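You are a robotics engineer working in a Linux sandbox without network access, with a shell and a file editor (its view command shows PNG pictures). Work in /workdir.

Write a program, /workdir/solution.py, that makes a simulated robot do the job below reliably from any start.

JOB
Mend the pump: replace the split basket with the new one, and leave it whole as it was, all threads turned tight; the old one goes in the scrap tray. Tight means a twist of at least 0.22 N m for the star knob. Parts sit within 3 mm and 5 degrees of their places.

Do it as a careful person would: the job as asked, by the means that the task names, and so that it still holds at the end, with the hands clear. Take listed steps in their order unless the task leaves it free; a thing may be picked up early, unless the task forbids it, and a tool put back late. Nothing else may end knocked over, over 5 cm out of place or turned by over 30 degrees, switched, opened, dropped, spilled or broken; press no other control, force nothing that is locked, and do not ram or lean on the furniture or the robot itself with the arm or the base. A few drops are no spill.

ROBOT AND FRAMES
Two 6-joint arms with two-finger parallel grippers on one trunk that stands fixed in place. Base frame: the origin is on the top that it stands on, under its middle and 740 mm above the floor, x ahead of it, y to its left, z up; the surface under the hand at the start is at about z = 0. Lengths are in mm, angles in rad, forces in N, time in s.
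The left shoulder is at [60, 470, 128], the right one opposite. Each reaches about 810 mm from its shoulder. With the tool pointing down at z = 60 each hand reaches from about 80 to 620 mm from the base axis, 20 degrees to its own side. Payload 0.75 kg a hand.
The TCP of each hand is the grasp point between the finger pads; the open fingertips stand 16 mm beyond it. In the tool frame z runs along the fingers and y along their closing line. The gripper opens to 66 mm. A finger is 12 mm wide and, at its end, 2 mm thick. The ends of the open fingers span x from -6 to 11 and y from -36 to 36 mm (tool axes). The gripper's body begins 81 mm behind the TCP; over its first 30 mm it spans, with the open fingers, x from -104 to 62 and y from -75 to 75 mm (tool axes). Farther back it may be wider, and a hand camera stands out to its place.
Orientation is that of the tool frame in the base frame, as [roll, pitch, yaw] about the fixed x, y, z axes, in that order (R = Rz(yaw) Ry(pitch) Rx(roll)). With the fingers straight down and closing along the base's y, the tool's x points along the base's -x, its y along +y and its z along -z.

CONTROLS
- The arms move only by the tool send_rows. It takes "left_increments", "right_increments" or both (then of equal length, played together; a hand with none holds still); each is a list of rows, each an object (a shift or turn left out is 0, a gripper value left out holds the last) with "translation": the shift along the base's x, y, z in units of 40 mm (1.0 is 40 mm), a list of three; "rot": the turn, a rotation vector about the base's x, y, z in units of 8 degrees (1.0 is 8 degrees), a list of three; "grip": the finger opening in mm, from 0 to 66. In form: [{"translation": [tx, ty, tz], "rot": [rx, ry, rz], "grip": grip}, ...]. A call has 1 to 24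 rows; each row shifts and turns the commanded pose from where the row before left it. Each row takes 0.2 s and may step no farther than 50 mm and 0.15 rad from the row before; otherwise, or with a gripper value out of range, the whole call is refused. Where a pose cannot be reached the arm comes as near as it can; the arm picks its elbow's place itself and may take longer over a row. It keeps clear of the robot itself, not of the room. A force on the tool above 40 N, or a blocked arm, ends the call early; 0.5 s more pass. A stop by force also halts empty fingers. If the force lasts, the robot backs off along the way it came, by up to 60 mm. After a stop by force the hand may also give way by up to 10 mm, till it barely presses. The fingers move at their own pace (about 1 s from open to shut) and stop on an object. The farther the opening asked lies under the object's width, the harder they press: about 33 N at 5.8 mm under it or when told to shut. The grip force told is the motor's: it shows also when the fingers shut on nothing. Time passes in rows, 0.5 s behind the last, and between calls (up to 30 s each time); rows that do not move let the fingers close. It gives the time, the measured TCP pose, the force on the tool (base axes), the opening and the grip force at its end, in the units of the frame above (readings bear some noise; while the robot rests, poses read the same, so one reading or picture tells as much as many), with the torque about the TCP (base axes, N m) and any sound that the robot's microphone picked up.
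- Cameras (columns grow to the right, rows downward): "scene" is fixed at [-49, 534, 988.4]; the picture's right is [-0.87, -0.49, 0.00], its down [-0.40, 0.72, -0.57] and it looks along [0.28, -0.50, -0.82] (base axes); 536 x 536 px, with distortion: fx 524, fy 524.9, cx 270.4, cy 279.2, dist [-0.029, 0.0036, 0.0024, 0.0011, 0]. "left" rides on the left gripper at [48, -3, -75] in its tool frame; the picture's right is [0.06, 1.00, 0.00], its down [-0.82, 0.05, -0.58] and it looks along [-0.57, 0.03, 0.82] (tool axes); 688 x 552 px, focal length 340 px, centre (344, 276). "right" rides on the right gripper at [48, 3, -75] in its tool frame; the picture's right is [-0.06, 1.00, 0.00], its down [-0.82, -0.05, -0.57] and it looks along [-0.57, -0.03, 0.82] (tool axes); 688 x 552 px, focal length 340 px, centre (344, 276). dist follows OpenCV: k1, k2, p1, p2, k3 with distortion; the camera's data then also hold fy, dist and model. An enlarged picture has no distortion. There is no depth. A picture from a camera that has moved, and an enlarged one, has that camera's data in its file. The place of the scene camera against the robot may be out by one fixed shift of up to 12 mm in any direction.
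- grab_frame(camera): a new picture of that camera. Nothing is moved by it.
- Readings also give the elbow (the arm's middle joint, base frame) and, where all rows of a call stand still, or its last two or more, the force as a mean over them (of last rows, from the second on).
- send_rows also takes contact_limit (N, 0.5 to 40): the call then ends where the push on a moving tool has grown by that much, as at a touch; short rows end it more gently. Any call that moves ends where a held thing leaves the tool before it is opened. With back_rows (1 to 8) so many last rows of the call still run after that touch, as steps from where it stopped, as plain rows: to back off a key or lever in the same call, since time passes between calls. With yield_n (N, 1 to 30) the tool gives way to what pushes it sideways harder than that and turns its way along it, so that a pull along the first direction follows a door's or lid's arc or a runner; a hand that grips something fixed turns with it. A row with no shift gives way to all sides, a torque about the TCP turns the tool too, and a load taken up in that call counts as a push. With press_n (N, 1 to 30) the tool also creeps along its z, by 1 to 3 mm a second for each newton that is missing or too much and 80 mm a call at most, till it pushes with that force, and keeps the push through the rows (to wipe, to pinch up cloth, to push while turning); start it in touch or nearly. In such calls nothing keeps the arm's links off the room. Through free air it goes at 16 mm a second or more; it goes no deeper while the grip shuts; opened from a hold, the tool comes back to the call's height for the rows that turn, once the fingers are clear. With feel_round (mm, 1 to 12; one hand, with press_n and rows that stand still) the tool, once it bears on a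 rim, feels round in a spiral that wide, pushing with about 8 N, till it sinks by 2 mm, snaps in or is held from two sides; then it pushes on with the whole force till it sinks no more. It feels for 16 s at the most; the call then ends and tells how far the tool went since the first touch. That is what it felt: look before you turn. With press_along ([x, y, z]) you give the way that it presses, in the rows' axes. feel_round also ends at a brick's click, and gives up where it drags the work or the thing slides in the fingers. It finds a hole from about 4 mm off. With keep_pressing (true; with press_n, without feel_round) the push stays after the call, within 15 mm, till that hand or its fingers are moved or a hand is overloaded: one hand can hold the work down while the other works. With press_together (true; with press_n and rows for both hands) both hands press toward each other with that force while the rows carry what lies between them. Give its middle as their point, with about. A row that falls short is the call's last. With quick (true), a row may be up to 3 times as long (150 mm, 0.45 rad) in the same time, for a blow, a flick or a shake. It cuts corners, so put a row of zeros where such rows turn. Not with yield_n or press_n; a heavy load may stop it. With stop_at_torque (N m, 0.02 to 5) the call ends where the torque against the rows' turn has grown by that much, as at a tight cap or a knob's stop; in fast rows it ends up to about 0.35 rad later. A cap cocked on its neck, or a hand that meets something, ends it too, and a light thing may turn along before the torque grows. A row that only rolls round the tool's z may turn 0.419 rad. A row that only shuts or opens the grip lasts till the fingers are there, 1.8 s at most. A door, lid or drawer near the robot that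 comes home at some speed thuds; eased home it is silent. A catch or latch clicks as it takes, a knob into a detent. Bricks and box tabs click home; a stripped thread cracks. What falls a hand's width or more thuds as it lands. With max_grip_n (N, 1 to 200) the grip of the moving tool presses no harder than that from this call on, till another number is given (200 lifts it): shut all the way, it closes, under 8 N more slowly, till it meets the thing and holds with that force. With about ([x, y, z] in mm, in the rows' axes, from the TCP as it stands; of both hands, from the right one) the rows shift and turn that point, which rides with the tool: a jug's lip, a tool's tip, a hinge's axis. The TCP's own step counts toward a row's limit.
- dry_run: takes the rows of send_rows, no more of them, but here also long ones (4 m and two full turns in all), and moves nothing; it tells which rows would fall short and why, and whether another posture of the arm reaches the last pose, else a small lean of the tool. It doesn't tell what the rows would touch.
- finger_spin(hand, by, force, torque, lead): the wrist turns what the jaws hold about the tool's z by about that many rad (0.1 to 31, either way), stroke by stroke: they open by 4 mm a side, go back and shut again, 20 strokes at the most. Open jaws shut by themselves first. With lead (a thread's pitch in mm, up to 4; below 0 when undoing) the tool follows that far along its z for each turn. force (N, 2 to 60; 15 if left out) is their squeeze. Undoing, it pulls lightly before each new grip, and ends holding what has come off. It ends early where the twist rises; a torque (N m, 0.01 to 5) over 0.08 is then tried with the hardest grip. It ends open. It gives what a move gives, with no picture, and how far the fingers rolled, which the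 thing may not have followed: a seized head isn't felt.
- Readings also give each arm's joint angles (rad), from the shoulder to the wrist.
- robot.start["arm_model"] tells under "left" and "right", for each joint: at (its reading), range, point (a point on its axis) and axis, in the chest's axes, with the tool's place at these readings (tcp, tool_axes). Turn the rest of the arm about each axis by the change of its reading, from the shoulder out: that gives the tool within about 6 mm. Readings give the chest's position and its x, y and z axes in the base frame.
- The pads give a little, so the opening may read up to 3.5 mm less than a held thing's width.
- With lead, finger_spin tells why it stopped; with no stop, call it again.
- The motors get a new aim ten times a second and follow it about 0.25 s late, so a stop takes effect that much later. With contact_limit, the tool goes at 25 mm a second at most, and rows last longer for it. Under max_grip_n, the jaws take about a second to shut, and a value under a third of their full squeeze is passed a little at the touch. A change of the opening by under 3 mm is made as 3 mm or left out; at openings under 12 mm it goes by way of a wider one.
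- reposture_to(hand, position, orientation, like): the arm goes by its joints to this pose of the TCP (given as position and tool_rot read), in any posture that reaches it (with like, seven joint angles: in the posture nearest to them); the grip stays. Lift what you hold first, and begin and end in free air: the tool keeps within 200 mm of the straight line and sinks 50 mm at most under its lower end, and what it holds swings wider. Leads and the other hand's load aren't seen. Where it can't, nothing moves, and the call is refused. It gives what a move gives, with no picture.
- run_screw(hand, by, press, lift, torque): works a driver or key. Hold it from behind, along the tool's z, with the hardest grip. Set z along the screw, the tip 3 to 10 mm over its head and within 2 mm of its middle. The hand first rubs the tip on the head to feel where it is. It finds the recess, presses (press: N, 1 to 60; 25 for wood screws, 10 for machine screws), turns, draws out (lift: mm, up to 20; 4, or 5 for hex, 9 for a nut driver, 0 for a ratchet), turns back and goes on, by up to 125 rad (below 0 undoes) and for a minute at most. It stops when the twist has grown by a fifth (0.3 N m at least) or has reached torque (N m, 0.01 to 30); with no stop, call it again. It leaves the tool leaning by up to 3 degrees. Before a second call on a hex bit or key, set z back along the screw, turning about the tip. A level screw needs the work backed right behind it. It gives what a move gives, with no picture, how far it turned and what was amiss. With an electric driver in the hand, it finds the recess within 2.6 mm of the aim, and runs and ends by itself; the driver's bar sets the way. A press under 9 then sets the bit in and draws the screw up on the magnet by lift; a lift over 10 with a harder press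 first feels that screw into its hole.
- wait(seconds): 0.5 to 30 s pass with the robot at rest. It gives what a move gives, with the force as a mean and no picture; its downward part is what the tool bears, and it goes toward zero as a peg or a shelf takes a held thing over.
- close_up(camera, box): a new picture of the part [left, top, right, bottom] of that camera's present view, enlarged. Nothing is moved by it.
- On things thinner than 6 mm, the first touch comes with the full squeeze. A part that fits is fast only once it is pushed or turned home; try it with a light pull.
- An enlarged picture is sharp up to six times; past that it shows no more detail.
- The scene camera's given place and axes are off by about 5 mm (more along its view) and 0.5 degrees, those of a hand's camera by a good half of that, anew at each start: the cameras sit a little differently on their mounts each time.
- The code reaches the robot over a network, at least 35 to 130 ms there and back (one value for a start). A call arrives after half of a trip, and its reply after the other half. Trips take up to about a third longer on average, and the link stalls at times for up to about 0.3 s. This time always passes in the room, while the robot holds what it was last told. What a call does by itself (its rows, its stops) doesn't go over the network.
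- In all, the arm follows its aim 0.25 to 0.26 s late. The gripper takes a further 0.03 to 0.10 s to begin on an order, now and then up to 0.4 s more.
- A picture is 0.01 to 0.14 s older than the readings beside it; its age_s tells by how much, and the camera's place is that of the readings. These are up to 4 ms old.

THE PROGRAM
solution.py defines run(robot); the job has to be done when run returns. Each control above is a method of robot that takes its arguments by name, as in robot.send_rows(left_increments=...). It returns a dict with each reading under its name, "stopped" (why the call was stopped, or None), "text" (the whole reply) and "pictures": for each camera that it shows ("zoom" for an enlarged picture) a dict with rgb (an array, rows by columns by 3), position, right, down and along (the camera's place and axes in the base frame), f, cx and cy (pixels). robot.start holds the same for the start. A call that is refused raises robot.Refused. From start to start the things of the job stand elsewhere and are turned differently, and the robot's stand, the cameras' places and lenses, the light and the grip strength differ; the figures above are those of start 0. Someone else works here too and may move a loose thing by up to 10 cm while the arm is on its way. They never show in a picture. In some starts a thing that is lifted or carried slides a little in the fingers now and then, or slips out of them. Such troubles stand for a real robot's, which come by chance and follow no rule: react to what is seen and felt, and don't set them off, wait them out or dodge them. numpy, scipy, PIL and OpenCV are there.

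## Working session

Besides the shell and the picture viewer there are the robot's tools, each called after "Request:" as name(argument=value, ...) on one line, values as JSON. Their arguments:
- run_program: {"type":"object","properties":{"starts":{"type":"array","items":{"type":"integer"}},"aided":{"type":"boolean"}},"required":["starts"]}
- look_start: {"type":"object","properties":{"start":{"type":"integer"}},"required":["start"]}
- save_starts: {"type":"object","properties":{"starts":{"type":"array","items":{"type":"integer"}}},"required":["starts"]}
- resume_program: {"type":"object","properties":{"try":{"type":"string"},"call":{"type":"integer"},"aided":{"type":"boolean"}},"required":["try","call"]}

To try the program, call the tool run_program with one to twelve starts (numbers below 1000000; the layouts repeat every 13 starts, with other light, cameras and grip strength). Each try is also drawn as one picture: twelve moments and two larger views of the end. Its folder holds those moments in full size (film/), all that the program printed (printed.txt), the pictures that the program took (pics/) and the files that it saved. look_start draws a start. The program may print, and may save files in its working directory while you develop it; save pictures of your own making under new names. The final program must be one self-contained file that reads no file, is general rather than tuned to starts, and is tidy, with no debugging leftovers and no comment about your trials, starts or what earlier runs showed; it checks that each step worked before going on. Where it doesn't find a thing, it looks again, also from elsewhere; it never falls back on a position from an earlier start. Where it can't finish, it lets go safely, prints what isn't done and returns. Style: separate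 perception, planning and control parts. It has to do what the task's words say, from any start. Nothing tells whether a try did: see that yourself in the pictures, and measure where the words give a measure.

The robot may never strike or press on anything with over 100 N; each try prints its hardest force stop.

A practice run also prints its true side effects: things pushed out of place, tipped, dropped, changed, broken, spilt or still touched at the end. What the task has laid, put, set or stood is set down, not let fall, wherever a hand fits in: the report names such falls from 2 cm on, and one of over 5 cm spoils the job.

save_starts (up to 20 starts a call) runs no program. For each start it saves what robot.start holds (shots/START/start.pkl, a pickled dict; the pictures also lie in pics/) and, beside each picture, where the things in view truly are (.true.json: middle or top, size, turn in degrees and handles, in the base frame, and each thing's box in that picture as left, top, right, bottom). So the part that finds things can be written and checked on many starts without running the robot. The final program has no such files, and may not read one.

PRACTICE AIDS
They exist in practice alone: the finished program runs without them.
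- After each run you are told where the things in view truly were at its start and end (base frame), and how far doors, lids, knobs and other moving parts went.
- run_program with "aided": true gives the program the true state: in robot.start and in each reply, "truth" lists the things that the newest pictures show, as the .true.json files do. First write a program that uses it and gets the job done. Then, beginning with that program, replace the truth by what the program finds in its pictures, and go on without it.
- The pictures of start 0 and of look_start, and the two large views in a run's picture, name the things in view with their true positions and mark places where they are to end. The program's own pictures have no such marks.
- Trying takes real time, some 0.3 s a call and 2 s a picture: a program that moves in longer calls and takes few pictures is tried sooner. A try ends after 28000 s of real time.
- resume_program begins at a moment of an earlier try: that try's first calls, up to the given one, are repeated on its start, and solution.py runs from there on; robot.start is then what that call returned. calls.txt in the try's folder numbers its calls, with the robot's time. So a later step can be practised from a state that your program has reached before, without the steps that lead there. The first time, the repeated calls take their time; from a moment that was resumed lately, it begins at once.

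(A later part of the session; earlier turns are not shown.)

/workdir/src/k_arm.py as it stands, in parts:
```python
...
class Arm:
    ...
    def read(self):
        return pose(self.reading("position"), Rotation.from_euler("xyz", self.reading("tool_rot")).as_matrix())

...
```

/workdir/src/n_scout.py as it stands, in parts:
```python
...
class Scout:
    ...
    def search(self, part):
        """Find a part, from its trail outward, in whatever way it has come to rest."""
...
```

```bash
cd /workdir && cat src/k_arm.py src/f_error.py src/c_parts.py
```

```text
# =============================================================================
# Control: one arm
# =============================================================================


class Mishap(Exception):
    """Something went wrong that another try may put right."""


class Failure(Exception):
    """The job can't go on."""


class Friction:
    """Learns where each joint comes to rest against its aim.

    A Kalman filter for each joint: an offset, a sag under the arm's weight, and the
    slack by which the joint trails its aim in the direction in which it last moved.
    """

    SIZE = np.array([1.2, 3.0, 2.0, 1.3, 1.5, 1.3]) / 1000   # scatter of a joint's stopping place, rad

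    def __init__(self):
        self.state = np.array([[0, 0, 3], [4, 12, 19], [2, 3, 6], [0, 0, 3], [0, 0, 4], [0, 0, 3.5]]) / 1000
        self.doubt = np.array([np.diag((size * np.array([1.5, 1.5, 1.5])) ** 2) for size in self.SIZE])

    @staticmethod
    def terms(burden, way):
        return np.c_[np.ones(6), burden / 500, -way]

    def lag(self, burden, way):
        return (self.state * self.terms(burden, way)).sum(1)

    def learn(self, burden, way, miss, travel):
        """Take in by how much a move missed; after a long one the joints' swing has a part in that."""
        self.doubt[:, 0, 0] += self.SIZE ** 2 * (0.06 + 0.3 * min(travel, 1.0))
        self.doubt[:, 2, 2] += self.SIZE ** 2 * 0.02
        for joint in np.flatnonzero(way):
            terms = self.terms(burden, way)[joint]
            shared = self.doubt[joint] @ terms
            gain = shared / (terms @ shared + (self.SIZE[joint] * min(1 + 12 * travel, 6)) ** 2)
            self.state[joint] += gain * np.clip(miss[joint], -0.015, 0.015)
            self.doubt[joint] -= np.outer(gain, shared)


class Arm:
    """Moves one arm in true poses, making up for its joints' friction and its pose error."""

    def __init__(self, robot, side):
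        self.robot, self.side = robot, side
        self.chain = Chain(robot.start, side)
        self.error = HandError(self.chain)
        self.friction = Friction()
        self.reply = robot.start
        self.mount = inverse(self.read) @ View(robot.start["pictures"][side]).frame   # of the camera
        self.samples = [robot.start["pictures"][side]]
        self.aim = None     # the commanded pose, while it is known
        self.load = 0.0     # weight in the hand, N

    # --- readings ---

    def reading(self, name):
        return self.reply[f"{self.side}_{name}"]

    @property
    def read(self):
        return pose(self.reading("position"), Rotation.from_euler("xyz", self.reading("tool_rot")).as_matrix())

    @property
    def q(self):
        return self.chain.angles(self.read)

    @property
    def opening(self):
        return self.reading("gripper_width")

    @property
    def twist(self):
        """The torque that the hand exerts about its fingers' direction."""
        return -float(self.read[:3, 2] @ self.reading("torque"))

    @property
    def tool(self):
        """The true pose of the tool, as well as it is known."""
        read = self.read
        return nudge(self.error.at(self.q, self.load), read[:3, 3]) @ read

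    def to_read(self, tool):
        """What the motors read when the tool truly is at this pose."""
        read = tool
        for _ in range(3):
            error = self.error.at(self.chain.angles(read), self.load)
            read = pose(tool[:3, 3] - error[:3], rotation(-error[3:]) @ tool[:3, :3])
        return read

    # --- commands ---

    def send(self, steps, grip=None, **options):
        """Play pose steps as rows, after a row that sets the grip; tells whether a torque limit ended them."""
        rows = [{"translation": [float(v) for v in step[:3] / 40], "rot": [float(v) for v in step[3:] / (8 * DEG)]}
                for step in steps]
        if grip is not None:
            rows.insert(0, {"grip": float(grip)})
        for step in steps:
            self.aim = nudge(step, self.aim[:3, 3]) @ self.aim
        for first in range(0, len(rows), 24):
            try:
                self.reply = self.robot.send_rows(**{f"{self.side}_increments": rows[first:first + 24]}, **options)
            except self.robot.Refused as refusal:
                self.aim = None
                raise Mishap(str(refusal)) from refusal
            stopped, short = self.reply["stopped"], any("out of reach" in key for key in self.reply)
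            if stopped or short:
                self.aim = None
                if stopped and "stop_at_torque" in options and "torque" in stopped:
                    return True
                if stopped and "arm on something" in stopped:
                    raise Failure(f"the {self.side} arm is blocked")
                raise Mishap(stopped or f"the {self.side} arm fell short")
        return False

    def sync(self):
        """Give the arm an absolute aim where it is, if its commanded pose is not known."""
        if self.aim is None:
            self.aim = self.chain.tool(self.q - self.friction.lag(self.chain.burden(self.q), np.zeros(6)))
            angles = Rotation.from_matrix(self.aim[:3, :3]).as_euler("xyz")
            with suppress(self.robot.Refused):
                self.reply = self.robot.reposture_to(hand=self.side, position=self.aim[:3, 3].tolist(),
                                                     orientation=angles.tolist(), like=list(self.reading("joint angles")))

    def drive(self, postures, free=True, **options):
        """Go through joint angles, one set a row, each joint's aim leading it by its slack; like send.

        The lead is taken out at the end, or the joints would creep on. Their friction is
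        learnt from where they end, unless the way may not be free and they got stuck.
        """
        self.sync()
        begin = due = self.q
        aims, way = [], np.zeros(6)
        for wanted in postures:
            moves = np.abs(wanted - due) > 0.0006
            way, due = np.where(moves, np.sign(wanted - due), way), np.where(moves, wanted, due)
            aims.append(due - self.friction.lag(self.chain.burden(due), way))
        burden, before, steps = self.chain.burden(due), self.aim, []
        for aim in aims + aims[-1:] * 2 + [due - self.friction.lag(burden, np.zeros(6))]:
            after = self.chain.tool(self.chain.allowed(aim))
            step = difference(after, before)
            parts = math.ceil(max(length(step[:3]) / 48, length(step[3:]) / 0.145, 1e-9))
            steps += [step / parts] * parts
            before = after
        if self.send(steps, **options):
            return True
        miss = self.q - due
        if free and np.abs(miss).max() > 0.04:
            self.aim = None
        elif free or length(miss[1:3]) < 0.5 * length((due - begin)[1:3]):
            self.friction.learn(burden, way, miss, length((due - begin)[1:3]))
        return False

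    @staticmethod
    def shares(change, pace):
        """How far along a move each row ends, with a soft start and stop."""
        count = max(1, math.ceil(1.3 * max(length(change[:3]) / pace, length(change[3:]) / min(0.14, pace / 150))))
        shares = np.arange(1, count + 1) / count
        return shares - 0.05 * np.sin(TURN * shares)

    def glide(self, goal, pace=12.0, free=True):
        """Move the tool straight to a true pose, at most pace mm a row."""
        begin = self.read
        change = difference(self.to_read(goal), begin)
        self.drive([self.chain.angles(nudge(change * share, begin[:3, 3]) @ begin) for share in self.shares(change, pace)], free)

    def sweep(self, goals, pace=38.0):
        """Go by the joints through true poses."""
        postures = [self.q]
        for goal in goals:
            begin, end = postures[-1], self.chain.angles(self.to_read(goal))
            change = self.chain.jacobian((begin + end) / 2) @ (end - begin)
            postures += [begin + (end - begin) * share for share in self.shares(change, pace)]
        self.drive(postures[1:])

    def trim(self, goal, point=(0, 0, 0), free=True):
        """Make a small move to a true pose, with most care for a point of the tool.

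        A big joint that has little to do stays put and the wrist makes up for it.
        """
        q = self.q
        wanted = self.chain.angles(self.to_read(goal)) - q
        held = np.abs(wanted) < [0.003, 0.004, 0.003, 0, 0, 0]
        jacobian = self.chain.jacobian(q)
        jacobian[:3] += np.cross(jacobian[3:].T, goal[:3, :3] @ point).T
        jacobian *= np.array([1, 1, 0.3, 50, 50, 90])[:, None]
        change = np.zeros(6)
        change[~held] = np.linalg.lstsq(jacobian[:, ~held], jacobian @ wanted, rcond=0.02)[0]
        self.drive([q + change / 2, q + change], free)

    def is_at(self, goal, within, point=(0, 0, 0)):
        """Whether a point of the tool is within so many mm of its place sideways, and the rest near enough."""
        tool = self.tool
        miss, turn = transform(goal, point) - transform(tool, point), difference(goal, tool)[3:]
        return (length(miss[:2]) < within and abs(miss[2]) < within + 1.2
                and abs(turn[2]) < within / 90 and length(turn[:2]) < (0.6 + within / 2) * DEG)

    def settle(self, goal, within=1.0, point=(0, 0, 0), tries=6):
        """Creep up to a true pose."""
        for _ in range(tries):
            if self.is_at(goal, within, point):
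                return
            if length(goal[:3, 3] - self.tool[:3, 3]) > 8:
                self.glide(goal)
            else:
                self.trim(goal, point)

    def relax(self):
        """Stop pressing."""
        self.drive([self.q], free=False)

    def roll(self, angle, pace=0.41, **options):
        """Turn the wrist alone about the tool's z; tells whether a torque limit ended that."""
        self.sync()
        count = max(1, math.ceil(abs(angle) / pace))
        return self.send([np.r_[0, 0, 0, self.aim[:3, 2] * angle / count]] * count, **options)

    def orbit(self, pivot, angle, pace, press, **options):
        """Turn the tool, aiming press mm too low, clockwise about the vertical through pivot; like roll."""
        begin, change = shifted(self.tool, -UP * press), np.r_[0, 0, 0, -UP * angle]
        tools = [nudge(change * share, pivot) @ begin for share in self.shares(change, 150 * pace)]
        return self.drive([self.chain.angles(self.to_read(tool)) for tool in tools], False, **options)

    def grip(self, opening, force=200):
        self.send([], grip=opening, max_grip_n=force)
        return self.opening

    # --- camera ---

    def picture(self):
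        return self.robot.grab_frame(camera=self.side)["pictures"][self.side]

    def view(self):
        """A new picture from the hand's camera, with the fingers masked out."""
        tool = self.tool
        view = View(self.picture(), tool @ self.mount)
        mask_fingers(view, tool, self.opening)
        return view

    def calibrate(self):
        """Find how the camera sits on the hand, with one more picture of the open fingers; tells whether that worked."""
        self.samples.append(self.picture())
        mount = camera_mount(self.samples, self.mount)
        if mount is not None:
            self.mount = mount
        return mount is not None

    def match(self, view, shape, frame, drift, others=()):
        """Fit an upright shape in the hand's picture.

        drift (mm, degrees) is how far the thing may lie from frame on its level. Gives the
        fit and the covariances of the hand's error and of the drift, about the TCP.
        """
        pivot = self.tool[:3, 3]
        own = self.error.doubt(self.q, self.load) + spread(0.3, 0.3, 0.3, 0.1, 0.1, 0.1)
        lever = np.eye(6)
        lever[:3, 3:] = np.cross(np.eye(3), pivot - frame[:3, 3]).T
        loose = lever @ spread(drift[0], drift[0], 0, 0, 0, drift[1]) @ lever.T
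        depth = max(80.0, view.project(transform(frame, shape.edges[:, :3].mean(0)))[1])
        radius = 1000 * math.sqrt(np.trace(own[3:, 3:])) + 1000 * math.sqrt(np.trace((own + loose)[:3, :3]) / 3) / depth
        return search_shape(view, shape, frame, 2 * own + loose, pivot, others, int(np.clip(radius, 9, 120))), own, loose

    def locate(self, view, shape, frame, drift, others=()):
        """The frame of an upright shape in the hand's picture, or None where it isn't within the drift.

        What is seen is shared between the thing's place and the hand's error, and the
        view's own pose is corrected.
        """
        tool = self.tool
        fit, own, loose = self.match(view, shape, frame, drift, others)
        if not fit.is_good(0.55):
            return None
        noise = np.linalg.inv(fit.information / 3 + np.linalg.inv(100 * (own + loose))) + spread(0.15, 0.15, 0.15, 0.05, 0.05, 0.05)
        seen = difference(fit.frame @ inverse(frame) @ tool, tool)
        share = np.linalg.solve(own + loose + noise, seen)
        if seen @ share > 40:
            return None
        self.error.learn(self.q, self.load, difference(frame @ inverse(fit.frame) @ tool, self.read), noise + loose)
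        view.frame = self.tool @ self.mount
        return levelled(nudge(loose @ share, tool[:3, 3]) @ frame, frame[2, 3])

# =============================================================================
# Perception: where a hand truly is
# =============================================================================


class HandError:
    """Learns how far the true tool pose lies from the one the motors read.

    A Gaussian process over the joint angles: joint offsets, sag under the arm's own
    weight and under a load, a shift of the whole frame, and a small local remainder.
    """

    def __init__(self, chain):
        self.chain = chain
        self.postures, self.bases = [], np.zeros((0, 30))
        self.errors, self.weights, self.gram = np.zeros(0), np.zeros(0), np.zeros((0, 0))

    def basis(self, q, load):
        tool, jacobian, weight = self.chain.tool(q), self.chain.jacobian(q), self.chain.burden(q)
        frame = np.eye(6)
        frame[:3, 3:] = np.cross(np.eye(3), tool[:3, 3] - self.chain.shoulder).T
        own = np.kron(np.eye(2), tool[:3, :3])
        return np.hstack([jacobian * 1.6 * DEG,
                          jacobian * weight * [0, 1 / 700, 1 / 400, 1 / 100, 1 / 100, 0] * 0.6 * DEG,
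                          jacobian * -jacobian[2] * load / 2000 * 0.5 * DEG,
                          frame * [5, 5, 2, 0.2 * DEG, 0.2 * DEG, 0.5 * DEG],
                          own * [0.7, 0.7, 0.7, 0.3 * DEG, 0.3 * DEG, 0.3 * DEG]])

    def local(self, q, postures):
        distance = (((q - np.reshape(postures, (-1, 6))) / [0.3, 0.3, 0.4, 0.5, 0.4, 1.0]) ** 2).sum(1)
        return np.kron(np.exp(-0.5 * distance), spread(0.8, 0.8, 0.8, 0.2, 0.2, 0.2))

    def covariances(self, q, load):
        """Of the error at q with itself and with the errors that have been seen."""
        basis = self.basis(q, load)
        return basis @ basis.T + self.local(q, q), basis @ self.bases.T + self.local(q, self.postures)

    def at(self, q, load):
        """The error at q, as a nudge about the TCP."""
        return self.covariances(q, load)[1] @ self.weights

    def doubt(self, q, load):
        own, shared = self.covariances(q, load)
        return own - shared @ np.linalg.solve(self.gram, shared.T)

    def learn(self, q, load, error, noise):
        own, shared = self.covariances(q, load)
        self.gram = np.block([[self.gram, shared.T], [shared, own + noise]])
        self.postures.append(q)
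        self.bases = np.vstack([self.bases, self.basis(q, load)])
        self.errors = np.r_[self.errors, error]
        self.weights = np.linalg.solve(self.gram, self.errors)


# =============================================================================
# Perception: the parts.  Each frame lies in the middle of the part's underside;
# the pump's lies on the table under the strainer pot, x toward the motor.
# =============================================================================

STUD_Y, STUD_TOP, RIM_Z = 84.0, 233.6, 165.0
BASKET_Z, LID_Z, BAR_Z, KNOB_Z = 53.0, 158.0, 209.0, 223.0
TRAY_FLOOR, TRAY_RIM, TAB_LENGTH = 4.0, 35.0, 40.0
PITCH, THREAD = 1.25, 7.5   # of the studs; a knob comes free that far over its seat


def star(z, cue):
    def outline(a):
        return (18.43 + 1.52 * np.cos(6 * a))[:, None] * np.c_[np.cos(a), np.sin(a), np.zeros(len(a))]
    angle = (np.arange(60) + 0.5) * math.pi / 30
    tangent = outline(angle + 1e-3) - outline(angle - 1e-3)
    tangent /= np.linalg.norm(tangent, axis=1)[:, None]
    return curve(outline(angle) + UP * z, tangent, np.cross(tangent, UP), cue)


def stud(y):
    return (cylinder(6.5, 170, 208.7, (0, y), ANY) + ring(6.5, 208.7, ANY, 12, (0, y))
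            + cylinder(4, 208.7, STUD_TOP - 1, (0, y), ANY) + ring(3.1, STUD_TOP, ANY, 10, (0, y)))


KNOB = star(26.9, ANY) + star(15.1, RED) + cylinder(18, 14, 27.5) + cylinder(10.7, 0, 13, cue=RED)
BAR = (rectangle(100, 13, 14, ANY, 5) + box((-100, -13, 0), (100, 13, 14))
       + joined(ring(4.8, 14, ANY, 12, (s * STUD_Y, 0), hole=True) for s in (-1, 1)))
LID = (ring(65.9, 13.4, ANY, 72) + ring(47.9, 13.4, ANY, 48) + cylinder(66, 6, 13.4) + cylinder(52, 0, 6)
       + cylinder(42, 13, 29) + cylinder(17.6, 32, 51, cue=ANY) + ring(17.6, 51, ANY, 24))
BASKET = (ring(51, 100, ANY, 60) + ring(39.7, 100, BRIGHT, 48, hole=True) + rectangle(19.7, 4.6, 126, ANY, 3, 2)
          + joined(line((s * 22, t * 4.1, 99.5), (s * 38, t * 4.1, 99.5), (0, t, 0), BRIGHT, 2.5)
                   for s in (-1, 1) for t in (-1, 1))
          + box((-20, -4.6, 97), (20, 4.6, 126)) + cylinder(51, 96, 99.5) + cylinder(41, 0, 96))
TRAY = (rectangle(80, 80, TRAY_RIM, YELLOW, 7, 10) + rectangle(74.5, 74.5, 1, YELLOW, 7, 10)
        + box((-74.5, -74.5, 0), (74.5, 74.5, 25)) + box((-79, -79, 25), (79, 79, TRAY_RIM)))
PUMP = (ring(27, 174.4, BRIGHT, 36, (97.9, 0)) + ring(16.7, 174.4, BRIGHT, 24, (97.9, 0), hole=True)
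        + stud(STUD_Y) + stud(-STUD_Y) + cylinder(27, 140, 174, (97.9, 0))
        + cylinder(67, 0, RIM_Z, bore=54) + box((-12, 66, 145), (12, 96, RIM_Z)) + box((-12, -96, 145), (12, -66, RIM_Z))
        + box((-90, -28, 60), (-60, 28, 135)) + box((60, -72, 0), (130, 72, 150)) + box((130, -62, 0), (236, 62, 160)))
OPEN_POT = ring(67, RIM_Z, ANY, 72)

# With the sides that show once a part has fallen over
WHOLE_KNOB = (KNOB + star(26.9, RED) + ring(10.7, 0, RED, 30) + ring(4.2, 0, BRIGHT, 24, hole=True)
              + cylinder(18.5, 15, 27, cue=RED))
WHOLE_BASKET = (Shape(BASKET.edges, boxes=BASKET.boxes) + cylinder(51, 96, 99.5) + ring(51, 96, ANY, 60) + ring(34.5, 0, ANY, 48)
                + joined(cylinder(35.2 + z / 10, z, z + 12, cue=ANY) for z in range(0, 96, 12))
                + joined(line((s * 20, t * 4.6, 102), (s * 20, t * 4.6, 124), (s, t, 0), ANY, 2) for s in (-1, 1) for t in (-1, 1)))


@dataclass(frozen=True, eq=False)
class Kind:
    """What a loose part looks like and how it is held."""
    shape: Shape
    period: float          # the turn after which it looks the same; 0 for a round one
    handle: float = 0.0    # the height on it at which the pads take it
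    depth: float = 0.0     # the tool's z there
    width: float = 0.0     # the opening that the fingers read on it
    flat: bool = False     # whether it can only be taken across its y
    weight: float = 0.5    # N
    entry: float = 0.0     # how far over its place on the pump its close fit begins
    play: float = 0.0      # how far it may be off sideways there
    whole: Shape = None    # what it looks like when it does not stand upright
    leans: tuple = ()      # the angles, in degrees, at which it may come to rest after a fall

    @property
    def middle(self):
        return UP * self.shape.edges[:, 2].max() / 2

    def resting(self, lean):
        """Its frame when it leans by so much on a level top, with its middle over the origin."""
        axes = turn_y(lean * DEG)
        return pose(-(axes @ self.middle) * (1, 1, 0) - UP * (self.whole.skin(8) @ axes[2]).min(), axes)


STAR_KNOB = Kind(KNOB, TURN / 6, handle=21, depth=5, width=38.5, weight=0.2, entry=3.1, play=1.0,
                 whole=WHOLE_KNOB, leans=(0, 57, 90, 180))
CLAMP_BAR = Kind(BAR, math.pi, handle=8.5, depth=11, width=25.6, flat=True, weight=2.0, entry=24.6, play=1.0,
                 whole=BAR, leans=(0, 12))
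STRAINER_LID = Kind(LID, 0.0, handle=43.5, depth=8, width=35, weight=1.5, entry=7.0, play=1.5,
                    whole=LID, leans=(0, 20, 40))
STRAINER_BASKET = Kind(BASKET, math.pi, handle=115, depth=5, width=8.5, flat=True, entry=16.0, play=2.0,
                       whole=WHOLE_BASKET, leans=(0, 62, 82))
SCRAP_TRAY = Kind(TRAY, TURN / 4)


@dataclass(eq=False)
class Part:
    name: str
    kind: Kind
    seat: np.ndarray = None     # where it belongs, in the pump's frame
    mount: np.ndarray = None    # where it is in the pump's frame, while it is on the pump
    frame: np.ndarray = None    # where it stands or lies, while it is neither on the pump nor held
    berth: np.ndarray = None    # the place on the table that is kept for it
    trail: np.ndarray = None    # the point at which it was last known to be
    tight: bool = False         # whether it has been tightened, for a knob

    @property
    def fallen(self):
        """Whether it lies somewhere, rather than stands on the table or in the tray."""
        return self.frame is not None and (lean_of(self.frame) > DEG or self.frame[2, 3] > TRAY_FLOOR)

    @property
    def rolls(self):
        """Whether it is a fallen basket, which turns in the fingers till they have its tab flat or by its ends."""
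        return self.fallen and self.kind is STRAINER_BASKET

    @property
    def flat(self):
        return self.kind.flat and not self.rolls

    @property
    def width(self):
        """The most that the fingers may read on it."""
        return TAB_LENGTH if self.rolls else self.kind.width
```

```bash
cd /workdir && cat dev/x.py dev/go.py dev/rec1.py ev.sh; ls runs | tail -30; df -h . | tail -1
```

```text
# ---------------- dev harness ----------------
import pickle,time,os,traceback,functools,glob
np.set_printoptions(precision=1,suppress=True,linewidth=220)
G=globals()
class Rec:
    """logs calls; keeps notes in a file instead of stdout"""
    def __init__(s,robot):
        s.r=robot;s.start=robot.start;s.Refused=robot.Refused;s.log=[];s.truth=robot.start.get('truth');s.n=0;s.pics=0;s.t=robot.start.get('t',0);s.known={}
    def __getattr__(s,name):
        f=getattr(s.r,name)
        def g(**k):
            s.n+=1
            try: r=f(**k)
            except s.Refused as e:
                note('REFUSED',name,e);raise
            s.t=r.get('t',s.t)
            if r.get('pictures'): s.pics+=1
            if 'truth' in r:s.truth=r['truth']
            if 'truth' in r: watch(s,r)
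            s.log.append((s.n,name,k,{a:(b if a!='pictures' else {c:{x:y for x,y in p.items() if x!='rgb'} for c,p in b.items()}) for a,b in r.items()}))
            extra=[l for l in r['text'].split('\n') if l and not l.startswith(('left_','right_','t:','chest','taken','left joints allow','right joints allow','hardest press','stops so far'))]
            if extra and name!='grab_frame' and name!='close_up': note('   REPLY',name,extra)
            return r
        return g
    def save(s): pickle.dump(s.log,open('log.pkl','wb'))
def watch(s,r):
    T=r['truth'];T=T['things'] if isinstance(T,dict) else T;job=JOB[0]
    held=[h.part.name for h in job.hands.values() if h.part is not None] if job else []
    for t in T:
        if 'centre' not in t or t['name'] in held:continue
        old=s.known.setdefault(t['name'],[]);c=np.array(t['centre'])
        near=min(old,key=lambda o:length(o-c),default=None)
        if near is None or length(near-c)>6:
            if near is not None: note('WATCH',t['name'],near,'->',c,t['yaw'],t.get('tilt'))
            old.append(c)
NOTE=open('notes.txt','w');REC=[None];JOB=[None];DEPTH=[0]
def note(*a): print(f'{REC[0].n if REC[0] else 0:4d}',' '*DEPTH[0],*a,file=NOTE,flush=True)
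def tthings(name):
    T=REC[0].truth or []
    if isinstance(T,dict): T=T['things']
    return [t for t in T if t['name']==name]
def tinfo(name): return [(t.get('centre',t.get('top')),t['yaw'],t.get('tilt')) for t in tthings(name)]
def d6(d): return np.r_[d[:3],np.degrees(d[3:])]
def brief(f): return None if f is None else np.r_[f[:3,3],math.degrees(yaw_of(f)),math.degrees(lean_of(f))]
def show(a,tag,goal=None):
    note(tag,'p',a.tool[:3,3],'' if goal is None else d6(difference(a.tool,goal)),'F',a.reading('force'),'tw %.2f'%a.twist,'w',a.opening,a.reading('finger_force'))
class Pk(pickle.Pickler):
    def persistent_id(s,o):
        if o is REC[0]: return '@robot'
        if isinstance(o,(type,Kind,Shape)):
            for k,v in G.items():
                if v is o and (not isinstance(o,type) or o.__module__==Job.__module__): return k
class Up(pickle.Unpickler):
    def persistent_load(s,k): return REC[0] if k=='@robot' else G[k]
def dump(obj,path):
    with open(path,'wb') as f: Pk(f).dump(obj)
def checkpoint(tag):
    os.makedirs('ck',exist_ok=True);dump((REC[0].n,JOB[0]),f'ck/{REC[0].n:04d}_{tag}.pkl')
def trace(cls,name,after=None,before=None):
    f=getattr(cls,name)
    @functools.wraps(f)
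    def g(s,*a,**k):
        if before: before(s,*a,**k)
        DEPTH[0]+=1
        try: r=f(s,*a,**k)
        except (Mishap,Failure) as e:
            if not getattr(e,'told',0): e.told=1;note('!!',type(e).__name__,name,e)
            raise
        finally: DEPTH[0]-=1
        if after: after(s,r,*a,**k)
        return r
    setattr(cls,name,g)
FITS=[]
def keepfit(tag,view,shape,frame,fit,others):
    FITS.append((REC[0].n,REC[0].pics,tag,view.frame.copy(),np.packbits(view.cover<400),shape,frame,fit.frame,fit.support,fit.count,list(others)))
_fit_part=fit_part
def fit_part(view,kind,frame,doubt,pivot,others=(),radius=15):
    f=_fit_part(view,kind,frame,doubt,pivot,others,radius);keepfit('part',view,kind.shape,frame,f,others)
    note('fit part %.2f/%d'%(f.support,f.count),d6(difference(f.frame,frame)),'pic',REC[0].pics);return f
def _m(s,r,view,shape,frame,drift,others=()):
    keepfit('match',view,shape,frame,r[0],others);note('match',s.side,drift,'%.2f/%d'%(r[0].support,r[0].count),d6(difference(r[0].frame,frame)),'pic',REC[0].pics)
trace(Arm,'match',_m)
trace(Arm,'locate',lambda s,r,*a,**k:note('-> ',brief(r),'err',d6(s.error.at(s.q,s.load))))
trace(Arm,'calibrate',lambda s,r,*a:note('calibrate',s.side,r,s.mount[:3,3]))
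trace(Arm,'settle',lambda s,r,goal,*a,**k:show(s,'settled',goal))
trace(Arm,'sweep',lambda s,r,goals,*a,**k:show(s,f'swept {s.side} {len(goals)}',goals[-1]))
trace(Arm,'send')
DRIVES=[]
_drive=Arm.drive
def drive(s,postures,free=True,**o):
    s.sync();q0=s.q;a0=s.chain.angles(s.aim);st=s.friction.state.copy();aims=[];send=s.send
    def spy(steps,*a,**k):
        p=s.aim
        for x in steps: p=nudge(x,p[:3,3])@p;aims.append(s.chain.angles(p))
        return send(steps,*a,**k)
    s.send=spy
    try: return _drive(s,postures,free,**o)
    finally:
        del s.send;DRIVES.append(dict(n=REC[0].n,side=s.side,q0=q0,a0=a0,due=postures[-1],aims=np.array(aims),q=s.q,free=free,load=s.load,state=st,burden=s.chain.burden(s.q)))
Arm.drive=drive
def _believed(s,r,part,*a,**k):
    f=s.world.frame_of(part)
    note(part.name,'believed',None if f is None else brief(f@pose(UP*part.kind.shape.edges[:,2].max()/2)),'true',tinfo(part.name))
trace(Hand,'see_closely',_believed)
trace(Knobwork,'look',lambda s,r:(_believed(s,r,s.knob),note('pump true',tinfo('pool pump'))))
trace(Hand,'see_hold',lambda s,r,view:note('held',s.part.name,brief(s.arm.tool@s.hold@pose(UP*s.part.kind.shape.edges[:,2].max()/2)),'true',tinfo(s.part.name),'hold',s.hold[:3,3]))
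trace(Knobwork,'stroke',lambda s,r,turn,*a:(show(s.arm,'stroke %.2f -> %.2f %s z%.1f'%(turn,r[0],r[1],s.knob.mount[2,3]),s.grasp(s.turn))))
trace(Hand,'clasp',lambda s,r,*a:show(s.arm,'clasp'))
trace(Hand,'lift',lambda s,r,*a:show(s.arm,'lifted'))
trace(Hand,'lower',lambda s,r,frame,beyond:show(s.arm,'lowered %.1f'%r,s.over(frame,0)))
trace(Knobwork,'comes_off',lambda s,r,*a:show(s.arm,'comes_off %s'%r))
for _n in('screw','tighten','unscrew'): trace(Knobwork,_n,before=(lambda n:lambda s,*a,**k:note('#',n,'swing %.2f'%s.swing))(_n))
for _n in('take','set_down','fit_on','reach','travel'): trace(Hand,_n,before=(lambda n:lambda s,*a,**k:n=='travel' or note('#',n,s.side))(_n))
trace(Scout,'find',_believed,lambda s,part,*a:note('# find',part.name))
trace(Scout,'find_pump',lambda s,r,*a:note('pump',brief(s.world.pump),'true',tinfo('strainer lid'),tinfo('pool pump')),lambda s,*a:note('# find pump'))
trace(Job,'plan',lambda s,r,part,goal:note('plan',r.side,'tilt %.0f cost %.0f'%(math.degrees(math.acos(min(1,-r.hold[2,2])))*np.sign(1e-9-r.hold[0,2]),r.cost),brief(r.relay)))
trace(Job,'is_seated',lambda s,r,part:(note('seated',r,brief(part.mount)),_believed(s,r,part)))
trace(Job,'is_in_tray',lambda s,r,part:note('in tray',r))
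trace(Job,'empty_hand',before=lambda s,part:(note('# EMPTY HAND'),checkpoint('mishap')))
trace(Scout,'track',_believed,lambda s,part:note('# TRACK',part.name))
trace(Scout,'sees_on_pump',lambda s,r,part:note('on pump',r))
trace(Scout,'search',before=lambda s,part:note('# SEARCH',part.name))
trace(Scout,'sightings',lambda s,r,view,part,c,half:note('sightings',c,half,'pic',REC[0].pics,' | '.join('%.2f/%d %s'%(g.support,g.count,brief(g.frame@pose(part.kind.middle))) for g in r[:3])))
trace(Scout,'inspect',lambda s,r,part,p:(note('INSPECT',r,'mount' if part.mount is not None else 'fallen' if part.fallen else 'standing'),_believed(s,r,part)))
_fit_freely=fit_freely
def fit_freely(view,kind,frame,others,radius):
    f=_fit_freely(view,kind,frame,others,radius);keepfit('free',view,kind.whole,frame,f,others)
    note('fit free %.2f/%d'%(f.support,f.count),d6(difference(f.frame@pose(kind.middle),frame@pose(kind.middle))),'pic',REC[0].pics);return f
_followed=followed
def followed(view,shape,period,frame,taken,others):
    r=_followed(view,shape,period,frame,taken,others)
    if r is not frame: note('FOLLOWED',len(shape.edges),brief(frame),'->',brief(r),'pic',REC[0].pics)
    return r
_roll=Arm.roll
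def roll(s,angle,*a,**k):
    r=_roll(s,angle,*a,**k)
    if abs(angle-.03)<1e-9: note('tw %.2f'%s.twist)
    return r
Arm.roll=roll
_run=run
def _b(s,part,goal):
    checkpoint(part.name.replace(' ','_')+'_'+goal);note('=====',part.name,goal,'t',REC[0].t,'real %.0f'%(time.time()-T0))
trace(Job,'bring',before=_b)
trace(Job,'carry')
T0=time.time()
def fresh(R):
    JOB[0]=Job(R);return JOB[0]
def resume(R,path):
    with open(glob.glob(path)[0],'rb') as f: R.n,JOB[0]=Up(f).load()
    JOB[0].prepare=lambda:None;del JOB[0].prepare;Job.prepare=lambda s:None
    return JOB[0]
def whole(job):
    try: job.run()
    except (Failure,Mishap) as e: note('FAILED',repr(e));print('FAILED',e);checkpoint('failed')
    job.leave()
def run(robot):
    R=REC[0]=Rec(robot)
    try: main(R)
    except Exception as e:
        note(traceback.format_exc()[-1500:] if not isinstance(e,(Mishap,Failure)) else repr(e));print('EXC',repr(e))
    finally:
        print('real %.0f'%(time.time()-T0),'steps left',len(JOB[0].steps) if JOB[0] else None)
        note('END t',R.t,'real %.0f'%(time.time()-T0));R.save();dump(FITS,'fits.pkl');dump(DRIVES,'drives.pkl');checkpoint('end')
def main(R): whole(fresh(R))
RNG=np.random.default_rng()
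def topple(job,part):
    note('===== TOPPLE',part.name);checkpoint('topple')
    way=job.plan(part,ANYWHERE);job.scout.find(part,way.side);way=job.plan(part,ANYWHERE)
    hand=job.scout.engage(way.side);hand.take(part,way.hold);arm=hand.arm;ob=job.world.things()+NO_GO
    for _ in range(100):
        a=RNG.uniform(0,TURN);goal=nudge(np.r_[0,0,RNG.uniform(0,20),np.array([math.cos(a),math.sin(a),0])*RNG.uniform(36,46)*DEG],arm.tool[:3,3])@arm.tool
        pts=transform(goal,hand.points())
        if arm.chain.ease(goal)>.2 and ob.gap(pts).min()>12 and pts[:,2].min()>8 and job.world.table.clearance(pts).min()>0: break
    arm.glide(goal);note('DROP',part.name,brief(arm.tool@hand.hold));arm.grip(66);arm.grip(0)
    try:
        job.empty_hand(part);job.scout.track(part)
    except Mishap as e:
        job.empty_hand(part);job.scout.track(part)
    checkpoint('toppled')
    if not job.has_arrived(part,ANYWHERE): job.bring(part,ANYWHERE)
    note('===== RECOVERED',part.name,brief(part.frame),tinfo(part.name))
def main(R):
    job=fresh(R);job.prepare();w=job.world
    for part in (w.new,w.knobs[0]):
        try:
            if part.mount is not None: job.bring(part,ANYWHERE)
            for _ in range(2): topple(job,part)
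        except (Failure,Mishap) as e:
            note('FAILED',repr(e));print('FAILED',part.name,e);checkpoint('failed')
            with suppress(Failure,Mishap): job.empty_hand(part)
    for h in job.hands.values(): h.rest()
#!/bin/sh
grep -E "=====|!!|WATCH|FOLLOWED|REPLY|FAILED|TRACK|DROP|INSPECT|plan |seated|Traceback|Error" /workdir/runs/$1/notes.txt | grep -v "torque grew" | uniq | cut -c1-${2:-200}
027_start60
027_start61
027_start62
027_start63
028_start66
028_start68
028_start69
028_start70
028_start71
028_start74
028_start75
028_start76
029_start78
029_start81
029_start83
029_start84
029_start87
029_start89
030_start100
030_start102
030_start103
030_start91
030_start92
030_start93
030_start94
030_start95
030_start96
030_start97
030_start98
030_start99
/dev/vda        252G  9.1G   73G  12% /
```

```bash
cd /workdir && cat > /tmp/acc.py <<'E'
import re,glob,math
rows=[]
for f in sorted(glob.glob('runs/0[23][0789]_start*/notes.txt')):
    L=open(f).read().split('\n')
    for i,l in enumerate(L):
        m=re.search(r'match (\w+) \((\S+), (\S+)\) ([\d.]+)/(\d+) \[(.*)\] pic',l)
        if m and i+1<len(L) and '->' in L[i+1]:
            ok='None' not in L[i+1]
            s,c=float(m[4]),int(m[5])
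            z=None
            rows.append((f.split('/')[1],int(l[:4]),float(m[2]),s,c,s**3*math.sqrt(c),ok,m[6],L[i+1][5:60].strip()))
for d in (1.5,4,12,25):
    r=[x for x in rows if x[2]==d and x[6]]
    print('drift',d,'accepted',len(r),'rejected',len([x for x in rows if x[2]==d and not x[6]]))
    for x in sorted(r,key=lambda x:x[5])[:9]: print('   ',x[0],x[1],'%.2f/%d %.2f'%x[3:6],x[7],x[8])
print('rejected')
for x in rows:
    if not x[6] and x[0].startswith(('027','030')): print('   ',x[0],x[1],x[2],'%.2f/%d %.2f'%x[3:6],x[7])
E
python3 /tmp/acc.py | cut -c1-170
```

```text
drift 1.5 accepted 887 rejected 43
    030_start95 354 0.62/24 1.17  0.9  1.2  0.6  0.2 -0.1 -0.1 ->  [230.9 -51.3   0.  -81.6   0. ] err [ 5.   2.4
    027_start62 461 0.58/98 1.93  0.  -0.   0.1 -0.1 -0.  -0.  ->  [206.4 -81.5   0.  -63.2   0. ] err [-0.7  0.2
    030_start97 317 0.68/59 2.42  0.7  1.1 -0.1  0.2 -0.2  0.4 ->  [261.4 -28.7   0.  -85.1   0. ] err [-6.1  4.2
    027_start56 592 0.63/100 2.50 -0.5  0.2 -0.   0.   0.   0.1 ->  [233.  -48.4   0.  -81.2   0. ] err [ 7.2  2.8
    030_start95 514 0.64/110 2.75 -0.7 -0.  -0.3 -0.2 -0.   0.4 ->  [230.5 -51.1   0.  -80.9   0. ] err [ 5.4  1.
    028_start70 252 0.58/260 3.15  0.2  0.2 -0.2  0.1 -0.2  0.2 ->  [190.4 -25.9   0.  -84.7   0. ] err [ 1.5 -4.6
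    030_start97 530 0.67/112 3.18 -0.1 -0.4  0.   0.1  0.  -0.3 ->  [262.2 -27.9   0.  -85.6   0. ] err [-7.1  4.4
    030_start96 466 0.67/117 3.25 -0.5 -0.4  0.1 -0.1  0.  -0.  ->  [189.9 -26.5   0.  -84.4   0. ] err [ 5.9  0.6
    027_start56 443 0.61/214 3.32  0.3  0.6 -0.2  0.1 -0.1  0.7 ->  [232.4 -48.    0.  -80.9   0. ] err [ 7.   3.4
drift 4 accepted 290 rejected 12
    029_start78 61 0.67/127 3.39  0.6  0.  -0.2  0.1 -0.4 -1.1 ->  [ 328.6 -329.5    0.   121.9    0. ] err [ 0.6
    027_start55 361 0.73/79 3.46  0.2  0.1 -0.1  0.1 -0.1  0.1 ->  [ 621.  -419.6    0.    35.1    0. ] err [ 0.
    027_start56 196 0.77/87 4.26 -0.6 -1.4  0.4  0.   0.  -0.3 ->  [ 561.1 -381.5    0.  -143.2    0. ] err [ 8.6
    027_start55 397 0.79/86 4.57 -0.2  0.2  0.  -0.  -0.1 -0.3 ->  [ 580.2 -319.5    0.   -60.6    0. ] err [ 0.
    027_start56 600 0.79/87 4.60 -0.  -1.4 -0.1  0.   0.  -0.2 ->  [ 561.2 -381.     0.  -143.1    0. ] err [ 8.
    020_start12 90 0.82/87 5.14 -0.5 -0.2  1.   0.1 -0.1 -0.1 ->  [501.8 439.9   0.    0.    0. ] err [ 6.8  3.4
    027_start55 197 0.82/87 5.14 -0.7 -0.5  0.6  0.   0.   0.3 ->  [ 421.3 -461.5    0.   -83.8    0. ] err [ 1.
    027_start55 513 0.82/87 5.14 0.  0.4 0.2 0.  0.  0.1 ->  [ 421.  -461.8    0.   -83.5    0. ] err [ 0.
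    030_start95 213 0.82/88 5.17 -0.5  0.2  0.8 -0.   0.  -0.3 ->  [ 421.8 -540.4    0.  -105.     0. ] err [ 6.6
drift 12 accepted 227 rejected 35
    030_start100 288 0.59/46 1.39  -9.2 -24.8  -0.3   0.    0.    6.  ->  [171.6  55.8   0.  -83.5   0. ] err [-7.7 -5.9
    027_start58 430 0.55/89 1.57  0.1 -0.2  0.   0.  -0.   1.4 ->  [ 386.9 -274.7    0.    -1.3    0. ] err [-1.4
    027_start58 454 0.55/89 1.57  0.4  0.3  0.2  0.  -0.  -0.8 ->  [ 386.3 -274.2    0.     6.7    0. ] err [-1.4
    027_start58 462 0.55/89 1.57 -0.6 -0.4  0.1 -0.  -0.  -0.5 ->  [ 385.8 -274.6    0.     6.3    0. ] err [-1.4
    027_start58 449 0.56/89 1.66 -0.2  0.3  0.1 -0.  -0.  -1.4 ->  [ 385.9 -274.5    0.     7.2    0. ] err [-1.4
    027_start58 488 0.57/89 1.75 -0.5 -0.1  0.2 -0.  -0.   0.5 ->  [ 386.  -274.6    0.     5.     0. ] err [-1.4
    027_start58 480 0.58/89 1.84  0.4  0.1  0.2 -0.  -0.  -0.4 ->  [ 386.4 -274.6    0.     4.6    0. ] err [-1.4
    027_start58 475 0.61/89 2.14 -0.1  0.2  0.2 -0.  -0.  -0.6 ->  [ 386.  -274.7    0.     4.8    0. ] err [-1.4
    020_start12 363 0.61/90 2.15  1.2 -1.3  0.3 -0.  -0.  -0.9 ->  [503.  438.7   0.   -0.6   0. ] err [ 7.   3.4
drift 25 accepted 148 rejected 62
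    027_start58 441 0.55/89 1.57  1.   1.5  0.3  0.  -0.  -3.5 ->  [ 386.1 -274.9    0.     8.2    0. ] err [-1.5
    029_start78 247 0.55/89 1.57 -3.8 -0.2 -0.3  0.  -0.   0.9 ->  [ 361.7 -425.     0.    27.4    0. ] err [ 2.1
    027_start58 422 0.56/88 1.65 -0.5  0.6 -0.1  0.  -0.  -1.9 ->  [ 386.8 -274.5    0.    -2.2    0. ] err [-1.4
    027_start58 160 0.62/89 2.25 -2.8  1.8  0.1 -0.  -0.  -4.4 ->  [ 386.9 -275.6    0.     7.4    0. ] err [-0.8
    029_start81 260 0.80/88 4.80 -0.9 -0.8  0.7  0.  -0.   0.2 ->  [ 353.3 -236.3    0.    -2.3    0. ] err [-5.2
    027_start55 24 0.82/80 4.93 -3.1  2.3 -3.8  0.4  0.4  0.3 ->  [427.9 135.2   0.   73.2   0. ] err [-1.9  4.6 -1
    027_start58 22 0.85/80 5.49 -0.6  0.4 -2.   0.1  0.4 -1.4 ->  [401.7 187.    0.   -1.4   0. ] err [ 7.3 10.9  0
    029_start78 225 0.84/89 5.59 -0.9  0.5  0.7 -0.  -0.1  0.5 ->  [ 482.2 -440.7    0.   -17.     0. ] err [ 2.
    027_start56 459 0.86/92 6.10 -0.2  0.5  0.1  0.   0.   1.1 ->  [ -17.  -208.9    0.    52.7    0. ] err [ 7.4
rejected
    027_start52 304 4.0 0.18/121 0.06 -4.6 -4.7  1.3 -0.5  0.5  0.1
    027_start52 309 12.0 0.34/146 0.47 38.1 14.7  0.2  0.  -0.2  4.4
    027_start52 361 1.5 0.90/21 3.34 -0.5  0.2  0.1 -0.   0.  -0. 
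    027_start52 361 12.0 0.90/21 3.34 -0.6  0.2 -0.1 -0.   0.  -0.1
    027_start52 374 1.5 0.50/356 2.36  0.3 -0.   0.1  0.  -0.  -0.2
    027_start52 374 12.0 0.50/356 2.36  0.3 -0.   0.1  0.  -0.  -0.2
    027_start53 321 1.5 0.00/0 0.00 0. 0. 0. 0. 0. 0.
    027_start53 321 12.0 0.00/0 0.00 0. 0. 0. 0. 0. 0.
    027_start53 323 1.5 0.00/0 0.00 0. 0. 0. 0. 0. 0.
    027_start54 367 4.0 0.25/126 0.18 -11.3  -9.2  -1.1  -0.2   0.2   0.1
    027_start54 371 12.0 0.23/158 0.15 -28.6  22.7   0.    0.1   0.1   1.1
    027_start54 443 1.5 0.51/353 2.49  0.1  0.1  0.  -0.  -0.  -0. 
    027_start54 443 12.0 0.52/345 2.61  2.3  2.3  0.4  0.1  0.  -2.4
    027_start54 479 1.5 0.53/271 2.45  0.1 -0.1  0.1  0.  -0.  -0.1
    027_start54 479 12.0 0.54/271 2.59  0.1 -0.1  0.1  0.  -0.  -0.1
    027_start55 341 1.5 1.00/20 4.47  0.2  0.2  0.2  0.  -0.  -0.1
    027_start55 341 12.0 1.00/20 4.47  0.1  0.1  0.2  0.  -0.  -0.1
    027_start55 389 1.5 0.48/276 1.84  0.3  0.6 -0.2 -0.  -0.   0.1
    027_start55 389 12.0 0.48/276 1.84  0.3  0.6 -0.2 -0.1 -0.   0.1
    027_start56 344 1.5 0.00/4 0.00 0. 0. 0. 0. 0. 0.
    027_start56 344 12.0 0.51/43 0.87 -12.   18.9   0.3   0.1  -0.   -5. 
    027_start56 347 1.5 1.00/18 4.24  0.2  0.3 -0.   0.  -0.  -0. 
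    027_start56 360 1.5 0.54/298 2.72  0.3  2.5  0.7  0.2 -0.   1. 
    027_start56 451 4.0 0.21/86 0.09  10.2 -13.   -0.1  -0.   -0.1   0.2
    027_start56 455 12.0 0.45/91 0.87 -30.   -9.4  -0.   -0.    0.1   1. 
    027_start56 499 1.5 0.51/141 1.58  0.3  0.2 -0.2  0.1 -0.  -0.3
    027_start57 337 1.5 0.00/5 0.00 0. 0. 0. 0. 0. 0.
    027_start57 337 12.0 0.00/5 0.00 0. 0. 0. 0. 0. 0.
    027_start57 339 1.5 0.95/20 3.83 -0.2 -0.5 -0.6 -0.   0.  -0. 
    027_start57 393 1.5 0.49/279 1.97  0.2 -0.3 -0.  -0.1 -0.   0.1
    027_start57 393 12.0 0.50/280 2.09  0.2 -0.3 -0.  -0.1 -0.   0.1
    027_start58 139 25.0 0.00/0 0.00 0. 0. 0. 0. 0. 0.
    027_start58 142 25.0 0.43/37 0.48 -36.9 -44.7   0.   -0.    0.   -1.1
    027_start58 146 25.0 0.47/90 0.98 -0.3 -2.4 -0.1  0.  -0.  -8.1
    027_start58 148 25.0 0.00/0 0.00 0. 0. 0. 0. 0. 0.
    027_start58 153 25.0 0.92/12 2.70  7.2  4.3  0.   0.  -0.  -1.2
    027_start58 155 25.0 0.42/60 0.57  31.6 -14.1   0.6  -0.   -0.1   1.1
    027_start58 359 1.5 0.95/20 3.83 -0.6 -0.2  0.3  0.   0.   0. 
    027_start58 359 12.0 0.95/20 3.83 -0.8 -0.1  0.1  0.   0.   0. 
    027_start58 372 1.5 0.37/305 0.88  0.5  0.5  0.   0.  -0.  -0.1
    027_start58 372 12.0 0.38/319 0.98  3.8  3.4  0.  -0.   0.   8.2
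    027_start58 411 1.5 0.52/244 2.20 -0.4  0.2 -0.4 -0.   0.  -0.2
    027_start58 411 12.0 0.50/244 1.95 -0.4  0.2 -0.4 -0.   0.  -0.3
    027_start58 416 12.0 0.52/89 1.33 -0.9  0.8  0.1 -0.   0.  -1.9
    027_start58 420 25.0 0.52/89 1.33 -0.1  1.2 -0.1  0.  -0.   0.5
    027_start58 426 4.0 0.30/88 0.25 -1.7 -1.2  2.2  0.3  0.   0.2
    027_start58 435 12.0 0.53/88 1.40  0.2  0.4 -0.1  0.  -0.  -0.9
    027_start58 439 25.0 0.52/89 1.33 -0.5  0.1 -0.   0.  -0.   0.1
    027_start58 445 4.0 0.42/91 0.71  1.5  1.6 -4.  -0.4  0.   0.9
    027_start58 458 4.0 0.41/92 0.66  1.1  0.9 -4.7 -0.4 -0.   1.1
    027_start58 471 4.0 0.37/91 0.48  1.6 -1.1 -2.9 -0.4 -0.   0.4
    027_start58 484 4.0 0.30/89 0.25   9.5 -10.9  -4.2  -0.4  -0.2   1. 
    027_start60 379 1.5 0.92/13 2.81  0.3 -0.8 -0.5 -0.1  0.  -0.1
    027_start60 379 12.0 1.00/13 3.61  0.3 -0.7 -0.4 -0.   0.  -0.1
    027_start60 393 1.5 0.41/312 1.22  0.5  0.4  0.1  0.1 -0.1  0. 
    027_start60 393 12.0 0.42/312 1.31  0.5  0.4  0.1  0.1 -0.1  0. 
    027_start61 302 1.5 0.00/0 0.00 0. 0. 0. 0. 0. 0.
    027_start61 302 12.0 0.00/0 0.00 0. 0. 0. 0. 0. 0.
    027_start61 304 1.5 0.00/0 0.00 0. 0. 0. 0. 0. 0.
    027_start62 291 1.5 0.00/6 0.00 0. 0. 0. 0. 0. 0.
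    027_start62 291 12.0 0.25/24 0.08 26.9 -5.9  0.3  0.  -0.   5.7
    027_start62 293 1.5 1.00/15 3.87  0.1 -0.8 -0.4 -0.   0.   0. 
    027_start62 305 1.5 0.54/305 2.75  0.2  1.   0.8  0.2 -0.  -0.1
    027_start62 305 12.0 0.54/305 2.75  0.2  1.1  0.9  0.3 -0.  -0.1
    027_start63 331 25.0 0.53/154 1.85 -15.7  -4.5   0.5  -0.1   0.1   1.7
    027_start63 333 25.0 0.48/159 1.39  2.8  1.1 -0.3  0.  -0.1 -0.2
    027_start63 338 25.0 0.39/103 0.60 64.4 35.4 -0.2  0.  -0.2  4.5
    027_start63 340 25.0 0.44/100 0.85 63.3 42.1  0.3  0.2 -0.  -2.3
    027_start63 348 25.0 0.41/158 0.87  2.   2.8 -0.1  0.  -0.   2.4
    027_start63 350 25.0 0.50/111 1.32 -23.8  -4.2  -0.1  -0.    0.    0.5
    027_start63 353 25.0 0.44/100 0.85 66.8 40.2 -0.1  0.1 -0.1  0.7
    027_start63 355 25.0 0.39/158 0.75 -0.6  2.9 -0.4 -0.  -0.  -4.8
    027_start63 360 25.0 0.35/158 0.54 -2.9  2.  -0.1 -0.1  0.   1.2
    027_start63 364 25.0 0.34/160 0.50 -2.7  1.6  0.2 -0.  -0.   3.2
    027_start63 366 25.0 0.36/156 0.58 -0.6  4.3 -0.4  0.  -0.1 -3.1
    027_start63 371 25.0 0.37/153 0.63 -15.8  -6.7   0.2  -0.    0.1  -4.5
    027_start63 373 25.0 0.38/154 0.68  14.  -23.    0.2  -0.1   0.    0.3
    027_start63 379 25.0 0.28/64 0.18  45.4 -47.9   0.1  -0.   -0.    1.3
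    027_start63 381 25.0 0.14/160 0.03 17.1 61.6  0.1  0.  -0.   1.4
    027_start63 385 25.0 0.47/100 1.04 65.1 41.7 -0.2  0.  -0.2  0.5
    027_start63 387 25.0 0.41/102 0.70 62.4 42.1 -0.1  0.1 -0.1  1.1
    030_start100 288 1.5 0.00/0 0.00 0. 0. 0. 0. 0. 0.
    030_start100 291 1.5 0.00/0 0.00 0. 0. 0. 0. 0. 0.
    030_start100 302 1.5 0.00/0 0.00 0. 0. 0. 0. 0. 0.
    030_start100 335 1.5 0.28/429 0.45  3.   5.4 -0.2  0.2 -0.1  0.1
    030_start102 316 1.5 0.77/13 1.65 -0.6 -0.2 -0.2  0.   0.   0. 
    030_start102 316 12.0 0.77/13 1.65 -0.5 -0.2 -0.   0.   0.   0. 
    030_start102 366 1.5 0.49/282 1.98  0.1 -0.1 -0.1  0.   0.   0.1
    030_start102 366 12.0 0.50/282 2.10  0.1 -0.  -0.1  0.   0.   0.1
    030_start103 334 1.5 1.00/22 4.69  1.   0.5 -0.1  0.  -0.  -0.1
    030_start103 334 12.0 1.00/22 4.69  1.   0.4 -0.   0.   0.  -0.2
    030_start91 308 4.0 0.20/127 0.09  1.2  0.2  0.7  0.1 -0.1 -0.1
    030_start92 19 25.0 0.38/156 0.69 19.2 15.6 -0.6 -0.1 -0.1  6.8
    030_start92 22 25.0 0.31/156 0.37 60.2 41.8  4.  -0.5 -0.1 10. 
    030_start92 26 25.0 0.39/153 0.73  1.6 -0.8 -5.  -0.1  0.6  6.4
    030_start92 28 25.0 0.40/160 0.81  47.4 -20.8   7.   -0.4  -0.7  -0.7
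    030_start92 339 1.5 0.00/0 0.00 0. 0. 0. 0. 0. 0.
    030_start92 339 12.0 0.00/0 0.00 0. 0. 0. 0. 0. 0.
    030_start92 341 1.5 0.00/0 0.00 0. 0. 0. 0. 0. 0.
    030_start94 287 1.5 0.95/22 4.02 -0.1  0.  -0.1 -0.  -0.   0.1
    030_start94 287 12.0 0.95/22 4.02 -0.1  0.1 -0.1 -0.  -0.   0.2
    030_start94 334 1.5 0.54/277 2.62 -0.4  0.1  0.1 -0.  -0.   0.1
    030_start94 334 12.0 0.55/277 2.77 -0.4  0.1  0.1 -0.  -0.   0.1
    030_start95 20 25.0 0.35/157 0.54  9.1  8.   0.4  0.1 -0.1 -4.4
    030_start95 22 25.0 0.35/158 0.54  5.5  2.7 -0.3 -0.   0.1 -1.9
    030_start95 27 25.0 0.41/158 0.87  -0.3 -28.9   0.2   0.   -0.1  -1.7
    030_start95 29 25.0 0.37/159 0.64  50.8 -18.8   1.1  -0.1  -0.2  -1.8
    030_start95 352 1.5 0.76/21 2.01 -0.   0.6  0.1  0.  -0.  -0.1
    030_start95 352 12.0 0.76/21 2.01 -0.1  0.5  0.   0.  -0.  -0.1
    030_start95 401 1.5 0.54/248 2.48  0.6  0.1 -0.1 -0.  -0.1  0.1
    030_start95 401 12.0 0.54/248 2.48  0.6  0.  -0.1 -0.  -0.1  0.1
    030_start96 365 1.5 0.51/273 2.19  0.1 -0.2  0.1 -0.1  0.   0. 
    030_start96 365 12.0 0.51/273 2.19  0.1 -0.2  0.  -0.1  0.   0. 
    030_start97 350 1.5 0.00/2 0.00 0. 0. 0. 0. 0. 0.
    030_start97 350 12.0 0.00/2 0.00 0. 0. 0. 0. 0. 0.
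    030_start97 400 1.5 0.52/244 2.20 -0.4  0.3 -0.   0.   0.   0.1
    030_start97 400 12.0 0.52/243 2.19 -0.4  0.2 -0.   0.   0.   0.2
    030_start99 368 1.5 0.89/19 3.07 -0.1  0.1 -0.1 -0.   0.   0. 
    030_start99 368 12.0 0.89/19 3.07 -0.1  0.1 -0.1 -0.   0.   0. 
```

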